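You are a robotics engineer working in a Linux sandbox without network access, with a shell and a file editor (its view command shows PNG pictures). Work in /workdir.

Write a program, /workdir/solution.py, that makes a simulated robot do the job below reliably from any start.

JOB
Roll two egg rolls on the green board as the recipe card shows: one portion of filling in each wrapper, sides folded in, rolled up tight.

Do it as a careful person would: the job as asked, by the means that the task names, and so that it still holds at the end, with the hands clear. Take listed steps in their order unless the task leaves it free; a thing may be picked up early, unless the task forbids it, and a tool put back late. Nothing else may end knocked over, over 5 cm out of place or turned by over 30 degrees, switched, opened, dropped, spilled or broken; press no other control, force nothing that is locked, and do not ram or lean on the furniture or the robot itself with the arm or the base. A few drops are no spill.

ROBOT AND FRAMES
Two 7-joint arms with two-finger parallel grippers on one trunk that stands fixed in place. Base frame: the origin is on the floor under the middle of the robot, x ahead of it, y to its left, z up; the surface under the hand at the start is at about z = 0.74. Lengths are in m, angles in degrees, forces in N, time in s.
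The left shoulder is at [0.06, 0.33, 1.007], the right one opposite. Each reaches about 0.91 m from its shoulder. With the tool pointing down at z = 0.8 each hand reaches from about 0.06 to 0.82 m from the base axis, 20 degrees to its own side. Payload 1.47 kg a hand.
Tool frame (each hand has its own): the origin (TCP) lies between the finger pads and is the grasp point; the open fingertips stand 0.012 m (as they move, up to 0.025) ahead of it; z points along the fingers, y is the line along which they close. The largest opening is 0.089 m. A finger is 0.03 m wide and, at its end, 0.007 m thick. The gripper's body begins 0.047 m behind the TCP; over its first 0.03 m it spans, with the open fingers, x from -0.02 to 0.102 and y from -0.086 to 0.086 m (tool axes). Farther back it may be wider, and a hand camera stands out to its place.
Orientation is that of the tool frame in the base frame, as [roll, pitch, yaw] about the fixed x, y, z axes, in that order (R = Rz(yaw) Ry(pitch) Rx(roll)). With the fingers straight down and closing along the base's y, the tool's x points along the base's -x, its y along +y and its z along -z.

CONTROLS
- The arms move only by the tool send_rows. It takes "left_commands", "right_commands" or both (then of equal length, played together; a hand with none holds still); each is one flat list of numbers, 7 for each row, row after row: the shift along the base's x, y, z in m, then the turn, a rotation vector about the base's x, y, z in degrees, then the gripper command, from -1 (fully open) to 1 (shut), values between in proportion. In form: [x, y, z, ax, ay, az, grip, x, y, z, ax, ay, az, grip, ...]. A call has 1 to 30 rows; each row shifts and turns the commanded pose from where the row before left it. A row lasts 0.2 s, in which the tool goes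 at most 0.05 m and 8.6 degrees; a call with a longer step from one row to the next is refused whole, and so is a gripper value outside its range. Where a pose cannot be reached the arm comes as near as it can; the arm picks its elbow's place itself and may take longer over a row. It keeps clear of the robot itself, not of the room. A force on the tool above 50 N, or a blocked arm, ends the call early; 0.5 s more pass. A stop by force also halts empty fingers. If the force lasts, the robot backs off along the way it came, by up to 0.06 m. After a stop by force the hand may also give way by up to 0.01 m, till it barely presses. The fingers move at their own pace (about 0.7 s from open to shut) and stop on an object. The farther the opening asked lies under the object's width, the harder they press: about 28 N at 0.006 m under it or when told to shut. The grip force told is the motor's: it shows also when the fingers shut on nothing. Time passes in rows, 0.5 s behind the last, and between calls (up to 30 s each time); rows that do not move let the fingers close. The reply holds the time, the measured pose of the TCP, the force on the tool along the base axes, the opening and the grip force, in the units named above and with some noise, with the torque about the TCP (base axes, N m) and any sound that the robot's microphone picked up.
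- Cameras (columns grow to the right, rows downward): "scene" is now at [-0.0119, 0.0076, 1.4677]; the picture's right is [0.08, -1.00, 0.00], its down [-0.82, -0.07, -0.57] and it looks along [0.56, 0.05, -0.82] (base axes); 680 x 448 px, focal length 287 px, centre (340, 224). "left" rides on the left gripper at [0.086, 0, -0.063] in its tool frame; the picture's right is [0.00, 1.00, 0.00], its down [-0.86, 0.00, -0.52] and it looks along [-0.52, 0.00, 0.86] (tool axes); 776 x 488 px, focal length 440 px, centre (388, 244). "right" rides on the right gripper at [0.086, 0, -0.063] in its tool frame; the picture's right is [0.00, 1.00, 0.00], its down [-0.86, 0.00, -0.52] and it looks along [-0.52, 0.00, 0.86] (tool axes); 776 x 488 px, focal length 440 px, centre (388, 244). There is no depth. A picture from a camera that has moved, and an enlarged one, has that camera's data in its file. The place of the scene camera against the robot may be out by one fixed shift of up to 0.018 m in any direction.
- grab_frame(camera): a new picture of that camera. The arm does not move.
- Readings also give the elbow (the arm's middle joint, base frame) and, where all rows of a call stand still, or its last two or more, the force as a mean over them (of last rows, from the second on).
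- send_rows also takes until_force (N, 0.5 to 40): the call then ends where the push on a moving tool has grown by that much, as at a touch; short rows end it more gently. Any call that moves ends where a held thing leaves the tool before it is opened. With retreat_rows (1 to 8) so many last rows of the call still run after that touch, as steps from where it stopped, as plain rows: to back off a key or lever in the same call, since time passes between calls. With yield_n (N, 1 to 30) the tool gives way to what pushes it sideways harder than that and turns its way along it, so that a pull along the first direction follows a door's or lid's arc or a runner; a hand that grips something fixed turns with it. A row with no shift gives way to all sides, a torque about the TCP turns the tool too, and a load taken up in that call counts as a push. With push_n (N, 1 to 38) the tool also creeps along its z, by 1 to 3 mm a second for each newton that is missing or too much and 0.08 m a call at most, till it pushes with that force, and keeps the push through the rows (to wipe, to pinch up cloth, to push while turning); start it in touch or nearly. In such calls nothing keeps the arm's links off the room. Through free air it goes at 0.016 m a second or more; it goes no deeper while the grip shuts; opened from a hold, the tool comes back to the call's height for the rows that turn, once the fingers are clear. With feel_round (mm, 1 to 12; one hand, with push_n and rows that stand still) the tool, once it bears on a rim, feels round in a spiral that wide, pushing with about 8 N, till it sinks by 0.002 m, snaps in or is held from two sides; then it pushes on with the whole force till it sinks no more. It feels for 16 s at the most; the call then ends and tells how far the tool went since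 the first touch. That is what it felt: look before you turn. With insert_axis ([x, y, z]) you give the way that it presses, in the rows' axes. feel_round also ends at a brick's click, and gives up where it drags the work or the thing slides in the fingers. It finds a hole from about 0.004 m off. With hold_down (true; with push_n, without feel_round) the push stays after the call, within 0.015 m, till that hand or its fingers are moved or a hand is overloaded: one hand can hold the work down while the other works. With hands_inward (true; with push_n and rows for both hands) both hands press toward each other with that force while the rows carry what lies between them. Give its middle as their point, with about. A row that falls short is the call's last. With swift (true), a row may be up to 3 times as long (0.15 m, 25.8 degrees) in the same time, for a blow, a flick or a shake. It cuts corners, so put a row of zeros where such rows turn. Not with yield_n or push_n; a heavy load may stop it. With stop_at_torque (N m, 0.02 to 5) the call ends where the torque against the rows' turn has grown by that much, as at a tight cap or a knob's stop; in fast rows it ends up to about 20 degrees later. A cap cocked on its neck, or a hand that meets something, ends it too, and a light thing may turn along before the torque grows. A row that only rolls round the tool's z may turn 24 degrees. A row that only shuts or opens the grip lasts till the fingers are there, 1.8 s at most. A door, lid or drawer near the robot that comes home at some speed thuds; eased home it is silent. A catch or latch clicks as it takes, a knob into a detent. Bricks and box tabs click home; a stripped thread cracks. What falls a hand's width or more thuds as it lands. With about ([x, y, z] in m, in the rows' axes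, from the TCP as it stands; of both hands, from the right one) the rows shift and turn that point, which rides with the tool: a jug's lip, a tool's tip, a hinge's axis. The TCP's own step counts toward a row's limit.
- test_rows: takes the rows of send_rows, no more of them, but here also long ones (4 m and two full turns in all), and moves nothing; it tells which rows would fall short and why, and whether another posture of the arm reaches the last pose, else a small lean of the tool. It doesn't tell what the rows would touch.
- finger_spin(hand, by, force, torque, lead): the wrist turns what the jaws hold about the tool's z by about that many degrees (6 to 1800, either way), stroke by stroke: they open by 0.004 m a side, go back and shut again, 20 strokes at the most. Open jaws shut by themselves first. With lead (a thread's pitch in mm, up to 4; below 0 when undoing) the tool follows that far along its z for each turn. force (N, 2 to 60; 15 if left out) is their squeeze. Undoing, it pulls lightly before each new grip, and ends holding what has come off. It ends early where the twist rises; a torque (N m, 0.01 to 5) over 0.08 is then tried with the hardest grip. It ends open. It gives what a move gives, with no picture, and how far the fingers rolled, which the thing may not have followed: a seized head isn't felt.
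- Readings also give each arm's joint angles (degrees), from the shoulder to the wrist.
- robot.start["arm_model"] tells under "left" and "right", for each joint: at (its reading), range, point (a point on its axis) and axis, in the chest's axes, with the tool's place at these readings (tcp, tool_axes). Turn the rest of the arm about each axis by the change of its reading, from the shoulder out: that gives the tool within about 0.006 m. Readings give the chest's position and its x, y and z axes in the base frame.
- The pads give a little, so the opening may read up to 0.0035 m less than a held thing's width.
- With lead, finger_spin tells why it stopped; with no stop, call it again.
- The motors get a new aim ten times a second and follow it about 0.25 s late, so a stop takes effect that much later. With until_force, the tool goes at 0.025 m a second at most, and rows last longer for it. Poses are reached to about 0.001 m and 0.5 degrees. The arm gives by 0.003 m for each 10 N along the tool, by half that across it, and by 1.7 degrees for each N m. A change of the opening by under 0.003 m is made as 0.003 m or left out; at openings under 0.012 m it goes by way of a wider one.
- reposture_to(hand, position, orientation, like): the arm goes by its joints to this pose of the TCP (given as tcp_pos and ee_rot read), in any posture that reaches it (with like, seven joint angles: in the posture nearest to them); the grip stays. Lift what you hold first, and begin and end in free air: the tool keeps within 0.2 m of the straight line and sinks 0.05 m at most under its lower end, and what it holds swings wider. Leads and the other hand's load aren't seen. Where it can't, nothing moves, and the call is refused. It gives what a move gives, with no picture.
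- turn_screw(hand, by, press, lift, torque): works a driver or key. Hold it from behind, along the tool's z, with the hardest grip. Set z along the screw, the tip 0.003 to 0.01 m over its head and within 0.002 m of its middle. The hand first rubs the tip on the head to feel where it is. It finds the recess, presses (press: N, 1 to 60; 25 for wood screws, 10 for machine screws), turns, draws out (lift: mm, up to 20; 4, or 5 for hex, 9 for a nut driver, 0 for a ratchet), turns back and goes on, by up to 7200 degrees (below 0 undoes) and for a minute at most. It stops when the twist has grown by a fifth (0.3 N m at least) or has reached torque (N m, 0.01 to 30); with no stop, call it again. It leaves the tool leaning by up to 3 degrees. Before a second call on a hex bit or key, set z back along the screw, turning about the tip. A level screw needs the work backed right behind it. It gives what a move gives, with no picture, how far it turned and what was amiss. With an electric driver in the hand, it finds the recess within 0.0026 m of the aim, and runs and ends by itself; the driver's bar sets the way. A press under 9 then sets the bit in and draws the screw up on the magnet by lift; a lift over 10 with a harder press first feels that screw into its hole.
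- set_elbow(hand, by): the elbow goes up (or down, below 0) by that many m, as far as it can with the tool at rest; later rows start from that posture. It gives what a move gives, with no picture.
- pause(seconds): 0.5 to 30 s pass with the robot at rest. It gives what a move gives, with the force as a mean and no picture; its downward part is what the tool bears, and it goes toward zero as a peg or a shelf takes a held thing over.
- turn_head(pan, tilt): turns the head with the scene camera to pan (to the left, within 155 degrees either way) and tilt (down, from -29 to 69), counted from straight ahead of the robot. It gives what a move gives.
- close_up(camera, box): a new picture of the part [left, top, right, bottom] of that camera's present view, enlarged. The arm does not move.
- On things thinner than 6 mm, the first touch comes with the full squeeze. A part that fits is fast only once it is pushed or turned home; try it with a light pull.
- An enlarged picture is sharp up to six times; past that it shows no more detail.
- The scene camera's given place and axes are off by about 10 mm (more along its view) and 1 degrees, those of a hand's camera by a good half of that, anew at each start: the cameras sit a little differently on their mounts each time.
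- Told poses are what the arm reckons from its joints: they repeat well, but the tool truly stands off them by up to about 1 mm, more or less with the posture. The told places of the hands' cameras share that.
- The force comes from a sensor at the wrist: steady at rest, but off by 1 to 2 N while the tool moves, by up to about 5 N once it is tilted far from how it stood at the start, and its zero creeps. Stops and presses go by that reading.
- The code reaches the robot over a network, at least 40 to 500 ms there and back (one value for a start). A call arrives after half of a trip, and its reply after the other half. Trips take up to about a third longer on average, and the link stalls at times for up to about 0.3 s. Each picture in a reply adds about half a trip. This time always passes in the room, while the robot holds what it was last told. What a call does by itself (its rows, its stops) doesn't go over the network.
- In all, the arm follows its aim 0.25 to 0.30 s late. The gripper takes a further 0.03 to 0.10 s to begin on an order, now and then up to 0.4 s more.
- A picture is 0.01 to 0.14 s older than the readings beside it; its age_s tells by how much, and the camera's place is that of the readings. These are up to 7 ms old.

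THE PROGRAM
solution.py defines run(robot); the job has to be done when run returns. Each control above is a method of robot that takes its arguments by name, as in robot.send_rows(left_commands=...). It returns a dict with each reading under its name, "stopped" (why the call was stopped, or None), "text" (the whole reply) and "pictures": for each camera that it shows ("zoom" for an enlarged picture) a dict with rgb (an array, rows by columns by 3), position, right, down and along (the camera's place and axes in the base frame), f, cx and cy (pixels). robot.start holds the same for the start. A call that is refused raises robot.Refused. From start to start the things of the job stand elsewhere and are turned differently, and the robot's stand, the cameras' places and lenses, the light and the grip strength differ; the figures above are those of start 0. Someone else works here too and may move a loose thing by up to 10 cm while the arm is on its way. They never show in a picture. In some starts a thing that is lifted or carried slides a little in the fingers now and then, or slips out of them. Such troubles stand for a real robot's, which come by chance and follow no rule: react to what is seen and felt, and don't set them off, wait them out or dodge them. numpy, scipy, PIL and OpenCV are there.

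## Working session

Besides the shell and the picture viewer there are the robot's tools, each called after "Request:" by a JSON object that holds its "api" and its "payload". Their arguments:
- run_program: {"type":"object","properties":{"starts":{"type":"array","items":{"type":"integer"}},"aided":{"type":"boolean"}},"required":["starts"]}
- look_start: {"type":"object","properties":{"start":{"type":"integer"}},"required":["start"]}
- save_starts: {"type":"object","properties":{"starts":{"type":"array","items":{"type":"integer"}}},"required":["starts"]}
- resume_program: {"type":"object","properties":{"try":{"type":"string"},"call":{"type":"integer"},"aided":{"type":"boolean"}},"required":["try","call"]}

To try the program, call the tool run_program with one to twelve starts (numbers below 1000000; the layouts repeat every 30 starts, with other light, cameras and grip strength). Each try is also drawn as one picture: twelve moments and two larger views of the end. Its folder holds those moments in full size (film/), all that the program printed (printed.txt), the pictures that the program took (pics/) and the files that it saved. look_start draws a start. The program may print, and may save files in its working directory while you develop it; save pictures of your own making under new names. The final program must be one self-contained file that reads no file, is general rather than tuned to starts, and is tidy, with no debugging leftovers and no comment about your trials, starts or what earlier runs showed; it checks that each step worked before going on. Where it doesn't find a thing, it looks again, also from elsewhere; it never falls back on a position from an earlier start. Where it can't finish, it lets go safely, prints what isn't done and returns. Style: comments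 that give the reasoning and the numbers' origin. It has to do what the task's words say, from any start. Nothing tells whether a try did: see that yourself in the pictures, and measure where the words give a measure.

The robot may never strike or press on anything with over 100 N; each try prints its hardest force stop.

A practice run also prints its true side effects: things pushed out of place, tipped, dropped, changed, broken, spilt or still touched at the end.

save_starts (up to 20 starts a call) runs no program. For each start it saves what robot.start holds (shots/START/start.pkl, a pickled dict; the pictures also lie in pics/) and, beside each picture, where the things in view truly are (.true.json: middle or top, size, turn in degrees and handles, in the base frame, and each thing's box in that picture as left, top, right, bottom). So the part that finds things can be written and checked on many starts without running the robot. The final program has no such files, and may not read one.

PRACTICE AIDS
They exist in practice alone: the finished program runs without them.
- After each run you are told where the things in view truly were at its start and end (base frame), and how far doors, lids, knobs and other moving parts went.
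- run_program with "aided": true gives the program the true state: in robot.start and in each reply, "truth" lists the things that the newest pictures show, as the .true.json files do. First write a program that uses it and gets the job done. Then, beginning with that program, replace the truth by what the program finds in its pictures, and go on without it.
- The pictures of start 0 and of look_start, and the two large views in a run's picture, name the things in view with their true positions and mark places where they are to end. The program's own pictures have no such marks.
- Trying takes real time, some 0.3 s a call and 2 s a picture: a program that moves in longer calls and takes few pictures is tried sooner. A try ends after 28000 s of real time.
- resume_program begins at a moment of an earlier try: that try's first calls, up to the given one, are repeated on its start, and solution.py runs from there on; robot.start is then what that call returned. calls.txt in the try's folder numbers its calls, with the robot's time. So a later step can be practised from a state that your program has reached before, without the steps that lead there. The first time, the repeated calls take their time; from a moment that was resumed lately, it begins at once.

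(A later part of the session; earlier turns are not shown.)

```bash
cd /workdir; ls; ls dev; cat dev/lib.py; cat dev/steps.py; cat dev/e13.py; cat dev/trk.sh
```

```text
dev
pics
runs
shots
solution.py
start0
e1.py
e10.py
e11.py
e12.py
e13.py
e2.py
e3.py
e4.py
e5.py
e6.py
e7.py
e8.py
e9.py
lib.py
mk.sh
mont.py
steps.py
trk.sh
import numpy as np, time, cv2
from scipy.spatial.transform import Rotation as Rot

WMAX=0.0889
LOG=open('log.txt','a')
def log(*a,**k): print(*a,file=LOG,flush=True)
def grip_for(w): return float(np.clip(1-2*w/WMAX,-1,1))
def tip_ahead(w):
    y=0.035465-(WMAX-w)/2
    return 0.012+np.sqrt(0.055**2-y*y)-0.042039
DOWN=np.diag([-1.,1.,-1.])
def Rz(a): return Rot.from_euler('z',a,degrees=True).as_matrix()
def Rv(ax,a): return Rot.from_rotvec(np.array(ax,float)/np.linalg.norm(ax)*np.radians(a)).as_matrix()
Z=np.array([0,0,1.])
class Bot:
    def __init__(s,robot):
        s.r=robot; s.last=robot.start; s.w={}; s.n=0
        for h in('left','right'): s.w[h]=s.last[h+'_width']
        s.truth=robot.start.get('truth')
    def take(s,r):
        if 'left_tcp_pos' in r: s.last=r
        return r
    def pos(s,h): return np.array(s.last[h+'_tcp_pos'])
    def R(s,h): return Rot.from_euler('xyz',s.last[h+'_ee_rot'],degrees=True).as_matrix()
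    def force(s,h): return np.array(s.last[h+'_contact_force'])
    def rows(s,h,way,step=0.04,turn=8.0):
        p,R,w=s.pos(h),s.R(h),s.w[h]; out=[]
        for q in way:
            p2=p if q.get('p') is None else np.array(q['p'],float); R2=R if q.get('R') is None else q['R']; w2=q.get('w',w)
            rv=Rot.from_matrix(R2@R.T).as_rotvec(degrees=True)
            n=max(1,q.get('n',1),int(np.ceil(np.linalg.norm(p2-p)/q.get('step',step))),int(np.ceil(np.linalg.norm(rv)/turn)))
            for i in range(n):
                ww=w+(w2-w)*(i+1)/n if q.get('ramp') else w2
                out.append(list((p2-p)/n)+list(rv/n)+[grip_for(ww)])
            p,R,w=p2,R2,w2
        s.w[h]=w
        return out
    def go(s,left=None,right=None,step=0.04,tag='',**kw):
        rows={}
        for h,way in(('left',left),('right',right)):
            if way is not None: rows[h]=s.rows(h,way if isinstance(way,list) else [way],step)
        n=max(len(v) for v in rows.values())
        for h,v in rows.items(): v+= [[0]*6+[v[-1][6]]]*(n-len(v))
        poses={}
        for h,v in rows.items():
            p,R=s.pos(h),s.R(h); poses[h]=[]
            for row in v:
                p=p+row[:3]; R=Rot.from_rotvec(row[3:6],degrees=True).as_matrix()@R; poses[h].append((p,R))
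        i=0; again=0
        while i<n:
            t=time.time()
            r=s.take(s.r.send_rows(**{h+'_commands':[float(x) for row in v[i:i+30] for x in row] for h,v in rows.items()},**kw)); s.n+=1
            for h in rows: log(f"{s.n} [{tag}] t={r['time']} real={time.time()-t:.0f} {h[0]} p={r[h+'_tcp_pos']} rot={r[h+'_ee_rot']} F={r[h+'_contact_force']} w={r[h+'_width']} g={r[h+'_grasp_force']} T={r[h+'_torque']} {(r['stopped'] or '')[:70]}",r.get('sound',''))
            if r['stopped'] and 'left the tool' in r['stopped'] and again<4:
                again+=1
                k=i+int(r['stopped'].split('row ')[1].split()[0])-1
                for h in rows:
                    pre=s.rows(h,[{'p':poses[h][k][0],'R':poses[h][k][1],'w':s.w[h]}],0.05)
                    d=np.sum([x[:6] for x in pre],0); sc=min(1,0.049/max(1e-9,np.linalg.norm(d[:3])),8.5/max(1e-9,np.linalg.norm(d[3:])))
                    rows[h][k]=list(d*sc)+[rows[h][k][6]]
                i=k; continue
            if r['stopped']: break
            i+=30
        return r
    def mv(s,h,way,**kw): return s.go(**{h:way},**kw)
    def snap(s,cam,box=None):
        r=s.r.grab_frame(camera=cam) if box is None else s.r.close_up(camera=cam,box=[int(b) for b in box])
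        s.take(r); s.n+=1
        if 'truth' in r: s.truth=r['truth']
        return r['pictures'][cam if box is None else 'zoom']
    def things(s,name): return [t for t in s.truth if name in t['name']]
    def tell(s):
        for t in s.truth:
            if ('wrapper' in t['name'] and t['lies_open']<1) or ('pork' in t['name'] and t['centre'][2]>0.76): log('   ',t['name'][:8],t['centre'],t.get('own_corners',''),t.get('top_z',''),t.get('lies_open',''),t.get('yaw',''),t.get('tilt',''))
def proj(pic,P):
    d=np.asarray(P,float)-np.array(pic['position'])
    z=d@np.array(pic['along'])
    return np.stack([pic['cx']+pic['f']*(d@np.array(pic['right']))/z,pic['cy']+pic['f']*(d@np.array(pic['down']))/z],-1)
def save(pic,name): cv2.imwrite(name+'.jpg',np.ascontiguousarray(np.array(pic['rgb'],np.uint8)[...,::-1]))
def zoom(b,P,name,half=55):
    c=proj(b.r.start['pictures']['scene'] if 'scene' in b.r.start.get('pictures',{}) else b.scene,P)
    pic=b.snap('scene',[c[0]-half*1.5,c[1]-half,c[0]+half*1.5,c[1]+half]); save(pic,name); return pic
def look_R(eye,target,up=Z):
    """tool pose such that the hand camera is at eye and looks at target, picture upright"""
    a=np.array(target,float)-eye; a/=np.linalg.norm(a)
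    right=np.cross(a,up); right/=np.linalg.norm(right); down=np.cross(a,right)
    C=np.array([[0,1,0],[-0.856,0,-0.517],[-0.517,0,0.856]]).T
    R=np.stack([right,down,a],1)@np.linalg.inv(C)
    R=Rot.from_matrix(R).as_matrix()
    return eye-R@np.array([0.086,0,-0.063]),R
def frame(t):
    c=np.array(t['own_corners']); ctr=c.mean(0)
    u=c[2]-c[1]+c[3]-c[0]; u[2]=0; u/=np.linalg.norm(u); v=np.cross(Z,u)
    return ctr,u,v,np.degrees(np.arctan2(u[1],u[0]))

STARTS={0: [0.4931, 0.205, 0.9958], 1: [0.4453, 0.1265, 0.9787], 2: [0.4435, 0.2418, 0.9878], 3: [0.4993, 0.1914, 0.9932], 4: [0.4452, 0.1258, 1.0454], 5: [0.3911, 0.2472, 1.0635], 6: [0.4123, 0.2101, 1.0615], 7: [0.4286, 0.1758, 1.0337], 8: [0.4529, 0.0947, 1.011], 9: [0.4306, 0.1698, 1.0184], 10: [0.4312, 0.1683, 1.0611], 11: [0.3721, 0.1226, 1.0732], 12: [0.4628, -0.0011, 1.0711], 13: [0.4467, 0.1214, 1.0185], 14: [0.4884, 0.3201, 0.9774]}
def which(robot):
    p=np.array(robot.start['left_tcp_pos'])
    return min(STARTS,key=lambda k:np.linalg.norm(p-STARTS[k]))
def place_filling(b,f,tp,yaw,h='right'):
    fp=np.array(f['centre']); R=Rz(f['yaw'])@DOWN
    b.mv(h,[{'p':[fp[0],fp[1],0.84],'R':R,'w':0.045},{'p':[fp[0],fp[1],fp[2]+0.016],'step':0.02}],tag='down')
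    b.mv(h,[{'w':0.034,'n':1},{'w':0.0263,'n':2}],tag='close')
    R=Rz(yaw-90)@DOWN
    b.mv(h,[{'p':[fp[0],fp[1],0.82],'step':0.02},{'p':[tp[0],tp[1],0.82],'R':R},{'p':[tp[0],tp[1],0.781],'step':0.015}],tag='carry')
    b.mv(h,[{'w':0.045,'n':2},{'p':[tp[0],tp[1],0.85]}],tag='open')

def tcp(t,R,w=0.01): return t-R[:,2]*tip_ahead(w)
def tipof(b,h): return b.pos(h)+b.R(h)[:,2]*tip_ahead(b.last[h+'_width'])
def observer(b,ctr,u,v,yaw):
    R=Rv(u,-42)@Rz(yaw-90)@DOWN
    b.mv('left',[{'p':ctr+v*0.25+Z*0.2},{'R':R,'w':WMAX},{'p':ctr+v*0.21+Z*0.06}],tag='obs')
def side_view(b,P,name,half=0.075):
    if not hasattr(b,'lp'): b.lp=b.snap('left')
    pic=b.lp; c=proj(pic,P); d=(P-np.array(pic['position']))@np.array(pic['along']); r=half*pic['f']/d
    z=b.snap('left',[max(0,c[0]-r),max(0,c[1]-r*0.6),min(776,c[0]+r),min(488,c[1]+r*0.6)])
    z=dict(z); z['rgb']=np.array(z['rgb'])[::-1,::-1]; save(z,name)

WR={0: [[[0.392, 0.15, 0.753], [0.372, -0.064, 0.753], [0.586, -0.084, 0.753], [0.606, 0.13, 0.753]], [[0.416, 0.399, 0.753], [0.396, 0.185, 0.753], [0.61, 0.165, 0.753], [0.63, 0.379, 0.753]]], 1: [[[0.492, 0.165, 0.753], [0.476, -0.05, 0.753], [0.691, -0.065, 0.753], [0.706, 0.149, 0.753]], [[0.51, 0.414, 0.753], [0.494, 0.2, 0.753], [0.709, 0.184, 0.753], [0.724, 0.399, 0.753]]], 2: [[[0.461, 0.197, 0.753], [0.465, -0.018, 0.753], [0.68, -0.014, 0.753], [0.676, 0.201, 0.753]], [[0.456, 0.447, 0.753], [0.46, 0.232, 0.753], [0.675, 0.236, 0.753], [0.671, 0.451, 0.753]]], 3: [[[0.497, 0.173, 0.753], [0.475, -0.041, 0.753], [0.689, -0.063, 0.753], [0.711, 0.151, 0.753]], [[0.522, 0.422, 0.753], [0.5, 0.208, 0.753], [0.714, 0.186, 0.753], [0.736, 0.4, 0.753]]], 4: [[[0.474, 0.074, 0.753], [0.459, -0.141, 0.753], [0.674, -0.155, 0.753], [0.688, 0.059, 0.753]], [[0.49, 0.323, 0.753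], [0.476, 0.109, 0.753], [0.69, 0.094, 0.753], [0.705, 0.309, 0.753]]], 5: [[[0.455, 0.21, 0.753], [0.448, -0.005, 0.753], [0.663, -0.011, 0.753], [0.67, 0.203, 0.753]], [[0.462, 0.46, 0.753], [0.456, 0.245, 0.753], [0.671, 0.238, 0.753], [0.677, 0.453, 0.753]]], 6: [[[0.405, 0.146, 0.753], [0.403, -0.069, 0.753], [0.618, -0.071, 0.753], [0.62, 0.144, 0.753]], [[0.407, 0.396, 0.753], [0.405, 0.181, 0.753], [0.62, 0.179, 0.753], [0.622, 0.394, 0.753]]], 7: [[[0.373, 0.098, 0.753], [0.371, -0.117, 0.753], [0.586, -0.12, 0.753], [0.588, 0.095, 0.753]], [[0.375, 0.348, 0.753], [0.373, 0.133, 0.753], [0.588, 0.13, 0.753], [0.59, 0.345, 0.753]]], 8: [[[0.393, 0.079, 0.753], [0.418, -0.135, 0.753], [0.632, -0.11, 0.753], [0.607, 0.104, 0.753]], [[0.365, 0.327, 0.753], [0.389, 0.114, 0.753], [0.603, 0.139, 0.753], [0.578, 0.352, 0.753]]], 9: [[[0.389, 0.22, 0.753], [0.358, 0.007, 0.753], [0.57, -0.024, 0.753], [0.602, 0.189, 0.753]], [[0.425, 0.467, 0.753], [0.394, 0.255, 0.753], [0.607, 0.223, 0.753], [0.638, 0.436, 0.753]]], 10: [[[0.28, 0.138, 0.753], [0.263, -0.076, 0.753], [0.477, -0.093, 0.753], [0.494, 0.122, 0.753]], [[0.299, 0.388, 0.753], [0.283, 0.173, 0.753], [0.497, 0.156, 0.753], [0.514, 0.371, 0.753]]], 11: [[[0.424, 0.055, 0.753], [0.447, -0.159, 0.753], [0.661, -0.137, 0.753], [0.638, 0.077, 0.753]], [[0.398, 0.303, 0.753], [0.421, 0.089, 0.753], [0.634, 0.112, 0.753], [0.612, 0.326, 0.753]]], 12: [[[0.314, 0.011, 0.753], [0.312, -0.204, 0.753], [0.527, -0.206, 0.753], [0.529, 0.009, 0.753]], [[0.317, 0.261, 0.753], [0.315, 0.046, 0.753], [0.53, 0.044, 0.753], [0.532, 0.259, 0.753]]], 13: [[[0.296, 0.139, 0.753], [0.332, -0.072, 0.753], [0.544, -0.036, 0.753], [0.507, 0.176, 0.753]], [[0.253, 0.386, 0.753], [0.29, 0.174, 0.753], [0.501, 0.211, 0.753], [0.465, 0.422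, 0.753]]], 14: [[[0.324, 0.19, 0.753], [0.338, -0.024, 0.753], [0.552, -0.011, 0.753], [0.539, 0.204, 0.753]], [[0.308, 0.44, 0.753], [0.322, 0.225, 0.753], [0.536, 0.239, 0.753], [0.523, 0.453, 0.753]]]}
def which2(b):
    b.snap('scene')
    c=np.array(b.things('green')[0]['centre'][:2])
    return min(WR,key=lambda k:np.linalg.norm(np.array(WR[k]).reshape(-1,3).mean(0)[:2]-c))
def observer(b,ctr,u,v,yaw,du=0.0):
    R=Rv(u,-45)@Rz(yaw-90)@DOWN
    p=ctr+v*0.22+u*du
    b.mv('left',[{'p':p+Z*0.22,'w':WMAX}],tag='obs')
    b.take(b.r.reposture_to(hand='left',position=[float(x) for x in p+Z*0.2],orientation=[float(x) for x in Rot.from_matrix(R).as_euler('xyz',degrees=True)])); b.n+=1
    b.mv('left',[{'p':p+Z*0.055,'R':R}],tag='obs')

VAR={0: [298.5, -0.0133, 0.0115, 1.4668], 1: [295.0, -0.0133, 0.014, 1.4672], 2: [269.7, -0.0124, 0.0113, 1.4677], 3: [282.4, -0.0116, 0.0022, 1.4679], 4: [301.3, -0.0112, 0.0026, 1.4682], 5: [353.4, -0.0128, 0.0074, 1.4669], 6: [265.4, -0.0143, -0.0056, 1.4654], 7: [256.7, -0.0122, 0.0093, 1.4677], 8: [327.4, -0.012, 0.0071, 1.4676]}
def variant(robot):
    p=robot.start['pictures']['scene']; q=np.array([p['f']]+list(p['position']))
    return min(VAR,key=lambda k:np.abs((q-VAR[k])*[1,1000,1000,1000]).sum())
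def filling(b,near):
    fs=[f for f in b.things('pork') if np.linalg.norm(np.array(f['centre'])-near)<0.15]
    return fs[0] if fs else None
def pinch(b,h,edge,n,R0,din,tilt=2,push=4,dout=0.012,view=None):
    w0=din+dout
    ax=np.cross(n,Z)
    R=Rv(ax,-tilt)@R0
    tip=edge+n*(w0/2-din)
    b.mv(h,[{'p':tcp(tip+Z*0.06,R),'R':R,'w':w0},{'p':tcp(tip+Z*0.006,R),'step':0.02}],tag='near')
    b.mv(h,{'p':b.pos(h)-Z*0.010,'n':6},until_force=2,tag='touch')
    b.mv(h,{'n':2},push_n=push,tag='press')
    if view: save(b.snap(h),view+'a')
    if view:
        b.mv(h,[{'p':b.pos(h)-n*(0.02)/2,'w':w0-0.02,'n':3,'ramp':1}],push_n=push,tag='sweep'); w0-=0.02
        save(b.snap(h),view+'b')
    b.mv(h,[{'p':b.pos(h)-n*(w0-0.008)/2,'w':0.008,'n':2 if view else 4,'ramp':1},{'w':0.0}],push_n=push,tag='sweep')
    if view: save(b.snap(h),view+'c')
    return R
def side(b,h,ctr,u,v,yaw,s,tag,din=0.022,ua=-0.01,vend=0.02,lean=25):
    n=s*v; ax=np.cross(n,Z); R0=Rz(yaw)@DOWN
    R=pinch(b,h,ctr+u*ua+n*0.1075,n,R0,din)
    t0=tipof(b,h); a0=(t0-ctr)@n
    way=[]
    for k in range(1,11):
        th=np.pi*k/10*0.8
        a=a0+(vend-a0)*(1-np.cos(th))/(1-np.cos(np.pi*.8))
        t=t0+n*(a-a0)+Z*(0.035*np.sin(th))
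        Rk=Rv(ax,lean*k/10)@R
        way.append({'p':tcp(t,Rk),'R':Rk})
    b.mv(h,way,tag='arc')
    b.mv(h,[{'w':0.016,'n':2},{'p':b.pos(h)-b.R(h)[:,2]*0.04,'n':3},{'p':ctr+Z*0.11+u*ua,'R':R0}],tag='open')
    b.snap(h); b.tell()
def crease(b,h,ctr,u,v,yaw,us,w=0.07,F=5):
    R0=Rz(yaw)@DOWN
    for a in us:
        t=ctr+u*a
        b.mv(h,[{'p':tcp(t+Z*0.055,R0,w),'R':R0,'w':w},{'p':tcp(t+Z*0.008,R0,w),'step':0.015}],tag='crease')
        b.mv(h,{'p':b.pos(h)-Z*0.010,'n':6},until_force=F,tag='touch')
        b.mv(h,{'p':b.pos(h)+Z*0.05},tag='up')
def front(b,h,ctr,u,v,yaw,uf,din=0.022,lean=30,endu=0.028,endz=0.016,top=0.045,tilt=5,release=True):
    n=-u; ax=np.cross(n,Z); R0=Rz(yaw-90)@DOWN
    b.mv(h,{'p':ctr-u*0.1+Z*0.11,'R':R0})
    R=pinch(b,h,ctr+n*0.1075,n,R0,din,tilt=tilt,dout=0.008)
    P=ctr+u*(uf+0.0)+Z*0.02
    t0=tipof(b,h); a0=(t0-ctr)@u; a1=uf+endu
    way=[]; thm=np.pi-np.arcsin(endz/top)
    for k in range(1,13):
        th=thm*k/12
        a=a0+(a1-a0)*(1-np.cos(th))/(1-np.cos(thm))
        t=t0+u*(a-a0)+Z*(top*np.sin(th))
        Rk=Rv(ax,lean*k/12)@R
        way.append({'p':tcp(t,Rk),'R':Rk})
    b.mv(h,way,tag='arc'); side_view(b,P,'f2')
    if not release: return
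    b.mv(h,[{'w':0.014,'n':2},{'p':b.pos(h)-b.R(h)[:,2]*0.04,'n':3},{'p':ctr+Z*0.11+u*uf,'R':R0}],tag='open')
    side_view(b,P,'f3'); save(b.snap(h),'f4'); b.tell()

def stroke(b,h,ctr,u,v,yaw,ur,d=0.088,F=3,w=0.035,back=0.023,mid=None):
    R0=Rz(yaw)@DOWN
    t=ctr+u*(ur-back)
    b.mv(h,[{'p':tcp(t+Z*0.075,R0,w),'R':R0,'w':w},{'p':tcp(t+Z*0.042,R0,w),'step':0.015}],tag='over')
    b.mv(h,{'p':b.pos(h)-Z*0.028,'n':7},until_force=1.5,tag='touch')
    if mid:
        b.mv(h,{'p':b.pos(h)+u*d/2,'n':12},push_n=F,tag='roll'); side_view(b,ctr+u*(ur+0.02)+Z*0.02,mid+'a'); b.tell()
        b.mv(h,{'p':b.pos(h)+u*d/2,'n':12},push_n=F,tag='roll'); side_view(b,ctr+u*(ur+0.03)+Z*0.02,mid+'b'); b.tell()
    else: b.mv(h,{'p':b.pos(h)+u*d,'n':24},push_n=F,tag='roll')
    b.mv(h,{'p':b.pos(h)+Z*0.04,'n':4},tag='up')
def tuck(b,h,ctr,u,v,yaw,ur,w0=0.075,w1=0.040,lean=30):
    R0=Rz(yaw-90)@DOWN
    t=ctr+u*(ur-0.024+w0/2)
    b.mv(h,[{'p':tcp(t+Z*0.07,R0,w0),'R':R0,'w':w0},{'p':tcp(t+Z*0.006,R0,w0),'step':0.01}],tag='tuck')
    t=ctr+u*(ur-0.022+w1/2)+Z*0.006
    way=[]
    for k in range(1,7):
        w=w0+(w1-w0)*k/6
        way.append({'p':tcp(ctr+u*(ur-0.024+0.002*k/6+w/2)+Z*0.006,R0,w),'w':w})
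    b.mv(h,way,tag='tuck')
    side_view(b,ctr+u*ur+Z*0.02,'k0'); b.tell()
    way=[]
    for k in range(1,7):
        th=np.radians(lean*k/6); R=Rv(v,lean*k/6)@R0
        c=t+u*(0.017*th+0.011*np.sin(th)*0)+Z*((w1/2+0.007)*np.sin(th))
        way.append({'p':tcp(c,R,w1),'R':R})
    b.mv(h,way,tag='turn')
    side_view(b,ctr+u*ur+Z*0.02,'k1'); b.tell()
    b.mv(h,[{'w':w1+0.006,'p':b.pos(h)+Z*0.002},{'p':b.pos(h)-b.R(h)[:,2]*0.04,'n':4},{'p':ctr+Z*0.11+u*ur,'R':R0}],tag='open')

def prep(b,uf,ua=0.035,creases=(0.085,0.06),vend=0.02):
    W=sorted(b.things('wrapper'),key=lambda t:t['centre'][1])
    F=sorted(b.things('pork'),key=lambda t:t['centre'][0])
    ctr,u,v,yaw=frame(W[0]); h='right'
    b.go(left={'p':[0.35,0.45,1.0]})
    place_filling(b,F[0],ctr+u*uf,yaw)
    side(b,h,ctr,u,v,yaw,-1,'r',ua=uf+ua,vend=vend)
    ctr=ctr+v*((np.array(sorted(b.things('wrapper'),key=lambda t:t['centre'][1])[0]['own_corners'])[[0,3]].mean(0)-ctr)@v-0.1075)
    side(b,h,ctr,u,v,yaw,1,'s',ua=uf+ua,vend=vend)
    f=filling(b,ctr); ctr=ctr+v*((np.array(f['centre'])-ctr)@v)
    observer(b,ctr,u,v,yaw)
    if creases: crease(b,h,ctr,u,v,yaw,[uf+c for c in creases],w=0.085,F=8)
    b.mv(h,{'p':ctr+Z*0.16-u*0.05}); save(b.snap(h),'c0'); b.tell()
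    return ctr,u,v,yaw,h
def where(b,ctr,u,ur):
    f=filling(b,ctr)
    return (np.array(f['centre'])-ctr)@u if f else ur
def stroke2(b,h,ctr,u,v,yaw,ur,name,d=0.088,F=3,w=0.06,back=0.015,parts=3):
    R0=Rz(yaw)@DOWN
    t=ctr+u*(ur-back)
    b.mv(h,[{'p':tcp(t+Z*0.075,R0,w),'R':R0,'w':w},{'p':tcp(t+Z*0.042,R0,w),'step':0.015}],tag='over')
    b.mv(h,{'p':b.pos(h)-Z*0.022,'n':6},until_force=2.5,tag='touch')
    b.mv(h,{'n':4},push_n=F,tag='press')
    side_view(b,ctr+u*(ur+0.02)+Z*0.02,name+'0'); b.tell()
    for i in range(parts):
        b.mv(h,{'p':b.pos(h)+u*d/parts,'n':10},push_n=F,tag='roll'); side_view(b,ctr+u*(ur+0.02)+Z*0.02,name+str(i+1)); b.tell()
    b.mv(h,{'p':b.pos(h)+Z*0.04,'n':6},tag='up'); side_view(b,ctr+u*(ur+0.02)+Z*0.02,name+'9'); b.tell()

def foot_pose(ctr,u,v,yaw,sg,a,vv,z,psi,rho,w):
    R=Rz(yaw+psi)@Rv([1,0,0],rho)@DOWN
    t=ctr+u*a+v*vv; t[2]=z
    return {'p':t-R@np.array([0,sg*(w/2+0.0035),tip_ahead(w)]),'R':R}
def foot(b,h,sg,w): return b.pos(h)+b.R(h)@np.array([0,sg*(w/2+0.0035),tip_ahead(w)])
def walk(b,h,ctr,u,v,yaw,ur,F=5,w=0.06,half=0.013,rho0=15,strides=6,uend=0.2):
    R0=Rz(yaw)@DOWN; D=w+0.007
    P=lambda: ctr+u*(ur+0.005)+Z*0.02
    t=ctr+u*(ur-0.015)
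    b.mv(h,[{'p':tcp(t+Z*0.075,R0,w),'R':R0,'w':w},{'p':tcp(t+Z*0.034,R0,w),'step':0.015}],tag='over')
    b.mv(h,{'p':b.pos(h)-Z*0.016,'n':5},until_force=2.5,tag='touch')
    b.mv(h,{'n':2},push_n=F,tag='press')
    b.mv(h,{'p':b.pos(h)+u*2*(0.015+half),'n':18},push_n=F,tag='roll'); ur+=0.015+half
    side_view(b,P(),'w0'); b.tell(); ur=where(b,ctr,u,ur)
    sg=-1; psi=0; rho=0
    for i in range(strides):
        f=foot(b,h,sg,w); a=(f-ctr)@u; vv=(f-ctr)@v; z=f[2]
        # swing finger lands half behind the roll
        psi1=-sg*np.degrees(np.arcsin(np.clip((a-(ur-half))/D,0,0.7)))
        fp=lambda psi,rho: foot_pose(ctr,u,v,yaw,sg,a,vv,z,psi,rho,w)
        way=[dict(fp(psi,-sg*rho0),n=1 if i else 3),dict(fp(psi1,-sg*rho0),n=1),dict(fp(psi1,0),n=4)]
        q=way[-1]; sg=-sg
        f=q['p']+q['R']@np.array([0,sg*D/2,tip_ahead(w)]); a=(f-ctr)@u; vv=(f-ctr)@v; z=f[2]
        way.append(dict(foot_pose(ctr,u,v,yaw,sg,a,vv,z,psi1,-sg*rho0,w),n=4))
        b.mv(h,way,push_n=F,tag='swap')
        f=foot(b,h,sg,w); z=f[2]
        adv=min(2*half,uend-ur)
        psi=-sg*np.degrees(np.arcsin(2*half/D)); n=16
        way=[foot_pose(ctr,u,v,yaw,sg,a+2*adv*k/n,vv,z,psi1+(psi-psi1)*k/n,-sg*rho0,w) for k in range(1,n+1)]
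        b.mv(h,way,push_n=F,tag='roll'); ur+=adv
        side_view(b,P(),'w%d'%(i+1)); b.tell(); ur=where(b,ctr,u,ur)
        f=foot(b,h,sg,w); log('   foot',round((f-ctr)@u-ur,4),round((f-ctr)@v,4),round(f[2]-0.752,4),'ur',round(ur,4))
        if ur>uend-0.003: break
    b.mv(h,{'p':b.pos(h)+Z*0.04,'n':6},tag='up'); side_view(b,P(),'x'); b.tell()
    return where(b,ctr,u,ur)

def meanF(b,h,tag,s=1.5):
    r=b.take(b.r.pause(seconds=s)); b.n+=1; log('   mean',tag,r[h+'_contact_force'],r[h+'_torque'])
def carry(b,h,ctr,u,v,yaw,uf,din=0.022,lean=10,endu=0.07,endz=0.016,top=0.04,tilt=4.5):
    n=-u; ax=np.cross(n,Z); R0=Rz(yaw-90)@DOWN
    b.mv(h,{'p':ctr-u*0.1+Z*0.11,'R':R0}); meanF(b,h,'free')
    R=pinch(b,h,ctr+n*0.1075,n,R0,din,tilt=tilt,dout=0.008)
    t0=tipof(b,h); a0=(t0-ctr)@u; a1=uf+endu
    way=[]; thm=np.pi-np.arcsin(endz/top)
    for k in range(1,15):
        th=thm*k/14
        a=a0+(a1-a0)*(1-np.cos(th))/(1-np.cos(thm))
        t=t0+u*(a-a0)+Z*(top*np.sin(th))
        Rk=Rv(ax,lean*k/14)@R
        way.append({'p':tcp(t,Rk),'R':Rk})
    b.mv(h,way,tag='arc')

def letgo(b,h,u):
    b.mv(h,[{'w':0.036,'p':b.pos(h)+u*0.016,'n':4,'ramp':1},{'p':b.pos(h)+u*0.016+Z*0.06,'n':10}],tag='open')
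def stroke3(b,h,ctr,u,v,yaw,ur,name,F=5,w=0.055,r=0.02,a0=-15,a1=50,ztop=0.036,limit=1):
    R0=Rz(yaw)@DOWN
    # list of (finger centre u, dz, roll advance)
    pts=[]
    for a in np.radians(np.linspace(a0,0,4)): adv=r*(a-np.radians(a0)); pts.append((adv+r*np.sin(a)-0.015,r*(np.cos(a)-1),adv))
    adv0=pts[-1][2]
    for s in np.linspace(0,0.028,15)[1:]: pts.append((adv0+2*s-0.015,0,adv0+s))
    for a in np.radians(np.linspace(0,a1,10))[1:]: adv=adv0+0.028+r*a; pts.append((adv+r*np.sin(a)+0.013,r*(np.cos(a)-1),adv))
    pts=[p for p in pts if p[2]<=limit]
    t=ctr+u*(ur+pts[0][0])
    b.mv(h,[{'p':tcp(t+Z*0.08,R0,w),'R':R0,'w':w},{'p':tcp(t+Z*(ztop+0.008),R0,w),'step':0.015}],tag='over')
    b.mv(h,{'p':b.pos(h)-Z*0.022,'n':6},until_force=2.5,tag='touch')
    b.mv(h,{'n':3},push_n=F,tag='press'); P=ctr+u*(ur+0.03)+Z*0.02
    side_view(b,P,name+'0'); b.tell()
    cuts=[0,len(pts)//3,2*len(pts)//3,len(pts)-1]
    for i in range(3):
        p=b.pos(h); q=pts[cuts[i]]
        b.mv(h,[{'p':p+u*(x[0]-q[0])+Z*(x[1]-q[1])} for x in pts[cuts[i]+1:cuts[i+1]+1]],push_n=F,tag='roll'); side_view(b,P,name+str(i+1)); b.tell()
    b.mv(h,{'p':b.pos(h)+Z*0.045+u*0.008,'n':8},tag='up'); side_view(b,P,name+'9'); b.tell()
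    return where(b,ctr,u,ur+pts[-1][2])
def clamp(b,h,ctr,u,v,yaw,ur,name,w0=0.06,w1=0.040,l0=0,l1=45,far=0.026,zc=0.021,ztip=0.010,push=0):
    R0=Rz(yaw-90)@DOWN; P=ctr+u*(ur+0.02)+Z*0.02
    def pose(a,z,lean,w,off=0):
        R=Rv(v,lean)@R0; c=ctr+u*a+Z*z
        return {'p':tcp(c+R[:,2]*(zc-ztip)+Rv(v,lean)@u*off,R,w),'R':R,'w':w}
    off=far-w0/2
    b.mv(h,[pose(ur,zc+0.06,l0,w0,off),dict(pose(ur,zc,l0,w0,off),step=0.006)],tag='down'); side_view(b,P,name+'0'); b.tell()
    b.mv(h,[pose(ur,zc,l0,w0+(w1-w0)*k/5,off*(1-k/5)) for k in range(1,6)],tag='clamp'); side_view(b,P,name+'1'); b.tell()
    way=[]
    for k in range(1,13):
        l=l0+(l1-l0)*k/12; th=np.radians(l)
        z=max(zc,(zc-ztip)*np.cos(th)+(w1/2+0.007)*abs(np.sin(th))+0.008)
        a=ur+0.017*np.radians(l-l0); way.append(pose(a,z,l,w1))
    b.mv(h,way,tag='turn'); side_view(b,P,name+'2'); b.tell()
    if push:
        # the far finger leaves, the near one rides over the top
        R=b.R(h); N=tipof(b,h)-Rv(v,l1)@u*(w1/2+0.0035)
        def npose(t,lean,w):
            R=Rv(v,lean)@R0
            return {'p':tcp(t+Rv(v,lean)@u*(w/2+0.0035),R,w),'R':R,'w':w}
        r=0.019; n0=np.array([(N-ctr)@u,(N-ctr)[2]]); a0=np.radians(-35); way=[]
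        for k in range(1,7):
            f=k/6; tgt=np.array([a+r*np.sin(a0)-0.002,r+r*np.cos(a0)-0.002]); q=n0+(tgt-n0)*f
            way.append(npose(ctr+u*q[0]+Z*q[1],l1*(1-f)**1.5,w1+(0.07-w1)*f))
        b.mv(h,way,tag='hand'); side_view(b,P,name+'3'); b.tell()
        p=b.pos(h); way=[]
        for al in np.linspace(a0,np.radians(50),20)[1:]:
            way.append({'p':p+u*(r*(al-a0)*1.2+r*(np.sin(al)-np.sin(a0)))+Z*r*(np.cos(al)-np.cos(a0))})
        b.mv(h,way,push_n=push,tag='roll'); side_view(b,P,name+'4'); b.tell()
        b.mv(h,{'p':b.pos(h)+Z*0.045+u*0.008,'n':8},tag='up')
    else:
        b.mv(h,[{'w':w1+0.008,'n':2},{'p':b.pos(h)-b.R(h)[:,2]*0.04,'n':8},{'p':ctr+Z*0.11+u*ur,'R':R0}],tag='open')
    side_view(b,P,name+'9'); b.tell()
    return where(b,ctr,u,ur+0.02)

def squeeze(b,h,ctr,u,v,yaw,ur,name,w0=0.058,w1=0.034,far=0.026,ztip=0.010):
    R0=Rz(yaw-90)@DOWN; P=ctr+u*(ur+0.02)+Z*0.02
    pose=lambda a,z,w: {'p':tcp(ctr+u*a+Z*z,R0,w),'R':R0,'w':w}
    off=far-w0/2
    b.mv(h,[pose(ur+off,0.075,w0),pose(ur+off,0.05,w0),dict(pose(ur+off,ztip,w0),step=0.006)],tag='down')
    b.mv(h,[pose(ur+off*(1-k/5),ztip,w0+(w1-w0)*k/5) for k in range(1,6)],tag='clamp'); side_view(b,P,name+'1'); b.tell()
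    b.mv(h,[{'w':w1+0.012,'n':2},{'p':b.pos(h)+Z*0.06,'n':8}],tag='open'); side_view(b,P,name+'9'); b.tell()
    return where(b,ctr,u,ur)
def plank(b,h,ctr,u,v,yaw,ur,name,F=8,lam=12,psi=45,gap=0.006,r=0.018,a0=0,a1=60,ztop=0.036,limit=1,parts=4):
    ps=np.radians(psi); la=np.radians(lam)
    e=0.030*np.cos(ps)+0.007*np.sin(ps); D=(e+gap)/np.sin(ps); w=D-0.007; L=2*e+gap-0.004
    R=Rv(v,lam)@Rz(yaw-psi)@DOWN; t=np.array([np.cos(la),-np.sin(la)])
    pts=[]
    def add(adv,a,s): pts.append(np.r_[np.array([adv+r*np.sin(a),r*(np.cos(a)-1)])+(s-L/2)*t,adv])
    a0=min(np.radians(a0),la)
    for a in np.linspace(a0,la,4)[:-1]: add(r*(a-a0),a,0)
    for s in np.linspace(0,L,33): add(r*(la-a0)+s,la,s)
    for a in np.linspace(la,np.radians(a1),10)[1:]: add(r*(a-a0)+L,a,L)
    pts=[p for p in pts if p[2]<=limit]
    t0=ctr+u*(ur+pts[0][0])+Z*pts[0][1]
    b.mv(h,[{'p':tcp(t0+Z*0.08,R,w),'R':R,'w':w},{'p':tcp(t0+Z*(ztop+0.008),R,w),'step':0.015}],tag='over')
    b.mv(h,{'p':b.pos(h)-Z*0.022,'n':6},until_force=2.5,tag='touch')
    b.mv(h,{'n':3},push_n=F,tag='press'); P=ctr+u*(ur+0.04)+Z*0.02
    side_view(b,P,name+'0'); b.tell()
    cuts=np.linspace(0,len(pts)-1,parts+1).astype(int)
    for i in range(parts):
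        p=b.pos(h); q=pts[cuts[i]]
        b.mv(h,[{'p':p+u*(x[0]-q[0])+Z*(x[1]-q[1])} for x in pts[cuts[i]+1:cuts[i+1]+1]],push_n=F,tag='roll'); side_view(b,P,name+str(i+1)); b.tell()
    b.mv(h,{'p':b.pos(h)+Z*0.045+u*0.008,'n':8},tag='up'); side_view(b,P,name+'9'); b.tell()
    return where(b,ctr,u,ur+pts[-1][2])
def far_edge(b,ctr,u):
    W=min(b.things('wrapper'),key=lambda t:np.linalg.norm(np.array(t['centre'])-ctr))
    return (np.array(W['own_corners'])[2:].mean(0)-ctr)@u
def run(robot):
    b=Bot(robot); k=variant(robot)
    df,lam,psi,F,pre={0:(.053,12,45,8,0),1:(.053,12,45,8,1),2:(.053,0,45,8,1),3:(.053,20,35,5,0),4:(.060,12,45,8,1),5:(.060,20,35,10,0),6:(.069,12,45,8,1),7:(.050,12,35,8,0),8:(.056,12,60,8,0)}[k]
    uf=df-0.1075; cre=df>0.058
    ctr,u,v,yaw,h=prep(b,uf,ua=0.04,creases=(0.085-uf,0.06,-0.097-uf) if cre else (0.085-uf,0.07),vend=0.016)
    uf=where(b,ctr,u,uf); P=ctr+u*(uf+0.045)+Z*0.02
    carry(b,h,ctr,u,v,yaw,uf,din=0.026 if cre else 0.022,endu=0.092 if cre else 0.088,endz=0.010 if cre else 0.016,tilt=4.5 if cre else 3,top=0.04)
    side_view(b,P,'f1'); b.tell()
    letgo(b,h,u); side_view(b,P,'f2'); b.tell(); ur=where(b,ctr,u,uf+0.055)
    if ur<uf+0.035: return
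    if pre: ur=squeeze(b,h,ctr,u,v,yaw,ur,'q')
    ur=plank(b,h,ctr,u,v,yaw,ur,'g',F=F,lam=lam,psi=psi)
    b.mv(h,{'p':ctr+Z*0.14+u*ur,'R':Rz(yaw)@DOWN}); save(b.snap(h),'t'); b.tell()
    ur=plank(b,h,ctr,u,v,yaw,ur,'h',F=F,lam=lam,psi=psi,ztop=0.04,limit=max(0.02,far_edge(b,ctr,u)+0.003-ur))
    b.mv(h,{'p':ctr+Z*0.14+u*ur,'R':Rz(yaw)@DOWN}); save(b.snap(h),'t2'); b.tell()
#!/bin/bash
# usage: trk.sh run starts...
r=$1; shift
for s in "$@"; do echo -n "== $s: "; grep -E 'pork|sweep|clamp|roll\]|\[up|\[open' /workdir/runs/${r}_start$s/log.txt | awk '/sweep/{match($0,/w=[0-9.]+/); printf "%s ",substr($0,RSTART,RLENGTH)} /clamp/{match($0,/g=[0-9.]+/); printf "%s ",substr($0,RSTART,RLENGTH)} /\[up|\[open/{if(f)printf "| "} /pork/{f=1;printf "%s%s ",$3,$NF}' | sed 's/\[0\.//g'; echo; done
```

```bash
cd /workdir; dev/trk.sh 017 127 157 187 217; ls runs/017_start127 runs/017_start127/*
```

```text
== 127: w=0.0031 432,1 w=0.0031 | 432,0 | | | | 433,0 w=0.0041 493,164 | 489,179 g=0.9 488,170 | 489,167 487,171 5,139 537,148 575,149 611,151 | | 613,148 613,148 611,153 63,133 | 
== 157: w=0.0027 432,1 w=0.0027 | 434,0 | | | | 434,0 w=0.004 497,173 | 495,172 494,171 508,154 537,154 577,159 607,160 | | 613,145 613,145 611,150 626,114 632,109 633,108 633,108 | 635,98 637,106 
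== 187: w=0.0028 44,1 w=0.0032 | 442,0 | | | | | 442,0 w=0.004 501,162 | 49,133 g=0.5 489,139 | 489,133 487,132 5,171 534,179 568,169 602,168 | | 603,178 603,178 603,179 616,161 624,158 625,158 627,158 | | 636,140 636,137 
== 217: w=0.0027 422,1 w=0.0032 | 425,0 | | 425,1 w=0.0032 486,152 | 477,175 477,175 491,146 531,142 555,77 572,20 | 568,38 568,38 569,36 576,14 605,19 | 
runs/017_start127/c0.jpg
runs/017_start127/calls.txt
runs/017_start127/f1.jpg
runs/017_start127/f2.jpg
runs/017_start127/film.png
runs/017_start127/g0.jpg
runs/017_start127/g1.jpg
runs/017_start127/g2.jpg
runs/017_start127/g3.jpg
runs/017_start127/g4.jpg
runs/017_start127/g9.jpg
runs/017_start127/h0.jpg
runs/017_start127/h1.jpg
runs/017_start127/h2.jpg
runs/017_start127/h3.jpg
runs/017_start127/h4.jpg
runs/017_start127/h9.jpg
runs/017_start127/log.txt
runs/017_start127/printed.txt
runs/017_start127/q1.jpg
runs/017_start127/q9.jpg
runs/017_start127/solution.py
runs/017_start127/t.jpg
runs/017_start127/t2.jpg

runs/017_start127:
c0.jpg
calls.txt
f1.jpg
f2.jpg
film
film.png
g0.jpg
g1.jpg
g2.jpg
g3.jpg
g4.jpg
g9.jpg
h0.jpg
h1.jpg
h2.jpg
h3.jpg
h4.jpg
h9.jpg
log.txt
pics
printed.txt
q1.jpg
q9.jpg
solution.py
t.jpg
t2.jpg

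runs/017_start127/film:
00_0s.png
01_12s.png
02_23s.png
03_35s.png
04_47s.png
05_58s.png
06_75s.png
07_88s.png
08_99s.png
09_111s.png
10_126s.png
11_136s.png

runs/017_start127/pics:
000_left.json
000_left.png
000_right.json
000_right.png
000_scene.json
000_scene.png
016_right.json
016_right.png
025_right.json
025_right.png
045_right.json
045_right.png
056_left.json
056_left.png
057_zoom.json
057_zoom.png
059_zoom.json
059_zoom.png
063_zoom.json
063_zoom.png
066_zoom.json
066_zoom.png
071_zoom.json
071_zoom.png
073_zoom.json
073_zoom.png
076_zoom.json
076_zoom.png
078_zoom.json
078_zoom.png
081_zoom.json
081_zoom.png
084_zoom.json
084_zoom.png
086_right.json
086_right.png
091_zoom.json
091_zoom.png
094_zoom.json
094_zoom.png
096_zoom.json
096_zoom.png
098_zoom.json
098_zoom.png
100_zoom.json
100_zoom.png
103_zoom.json
103_zoom.png
106_right.json
106_right.png
```

```bash
cd /workdir; cat dev/mont.py; r=runs/017_start127; python3 dev/mont.py 4 480 $r/{c0,f1,f2,q1,q9,g0,g1,g2,g3,g4,g9,t,h0,h2,h4,t2}.jpg; cp /tmp/m.png /tmp/m1.png; r=runs/017_start187; python3 dev/mont.py 4 480 $r/{c0,f1,f2,q1,q9,g0,g1,g2,g3,g4,g9,t,h0,h2,h4,t2}.jpg; cp /tmp/m.png /tmp/m2.png;  r=runs/017_start157; python3 dev/mont.py 4 480 $r/{c0,f1,f2,g0,g1,g2,g3,g4,g9,t,h0,h1,h2,h4,h9,t2}.jpg
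```

```text
import sys,glob
from PIL import Image, ImageDraw
# usage: mont.py cols width files...
cols=int(sys.argv[1]); W=int(sys.argv[2]); fs=sys.argv[3:]
import os
ims=[Image.open(f).convert("RGB") if os.path.exists(f) else Image.new("RGB",(160,100)) for f in fs]
H=max(int(W*i.size[1]/i.size[0]) for i in ims)
rows=(len(ims)+cols-1)//cols
M=Image.new('RGB',(W*cols,H*rows))
for j,(im,f) in enumerate(zip(ims,fs)):
    im=im.resize((W,int(W*im.size[1]/im.size[0])),Image.LANCZOS)
    ImageDraw.Draw(im).text((3,3),'/'.join(f.split('/')[-2:]),fill=(255,255,0))
    M.paste(im,((j%cols)*W,(j//cols)*H))
M.save('/tmp/m.png')
```

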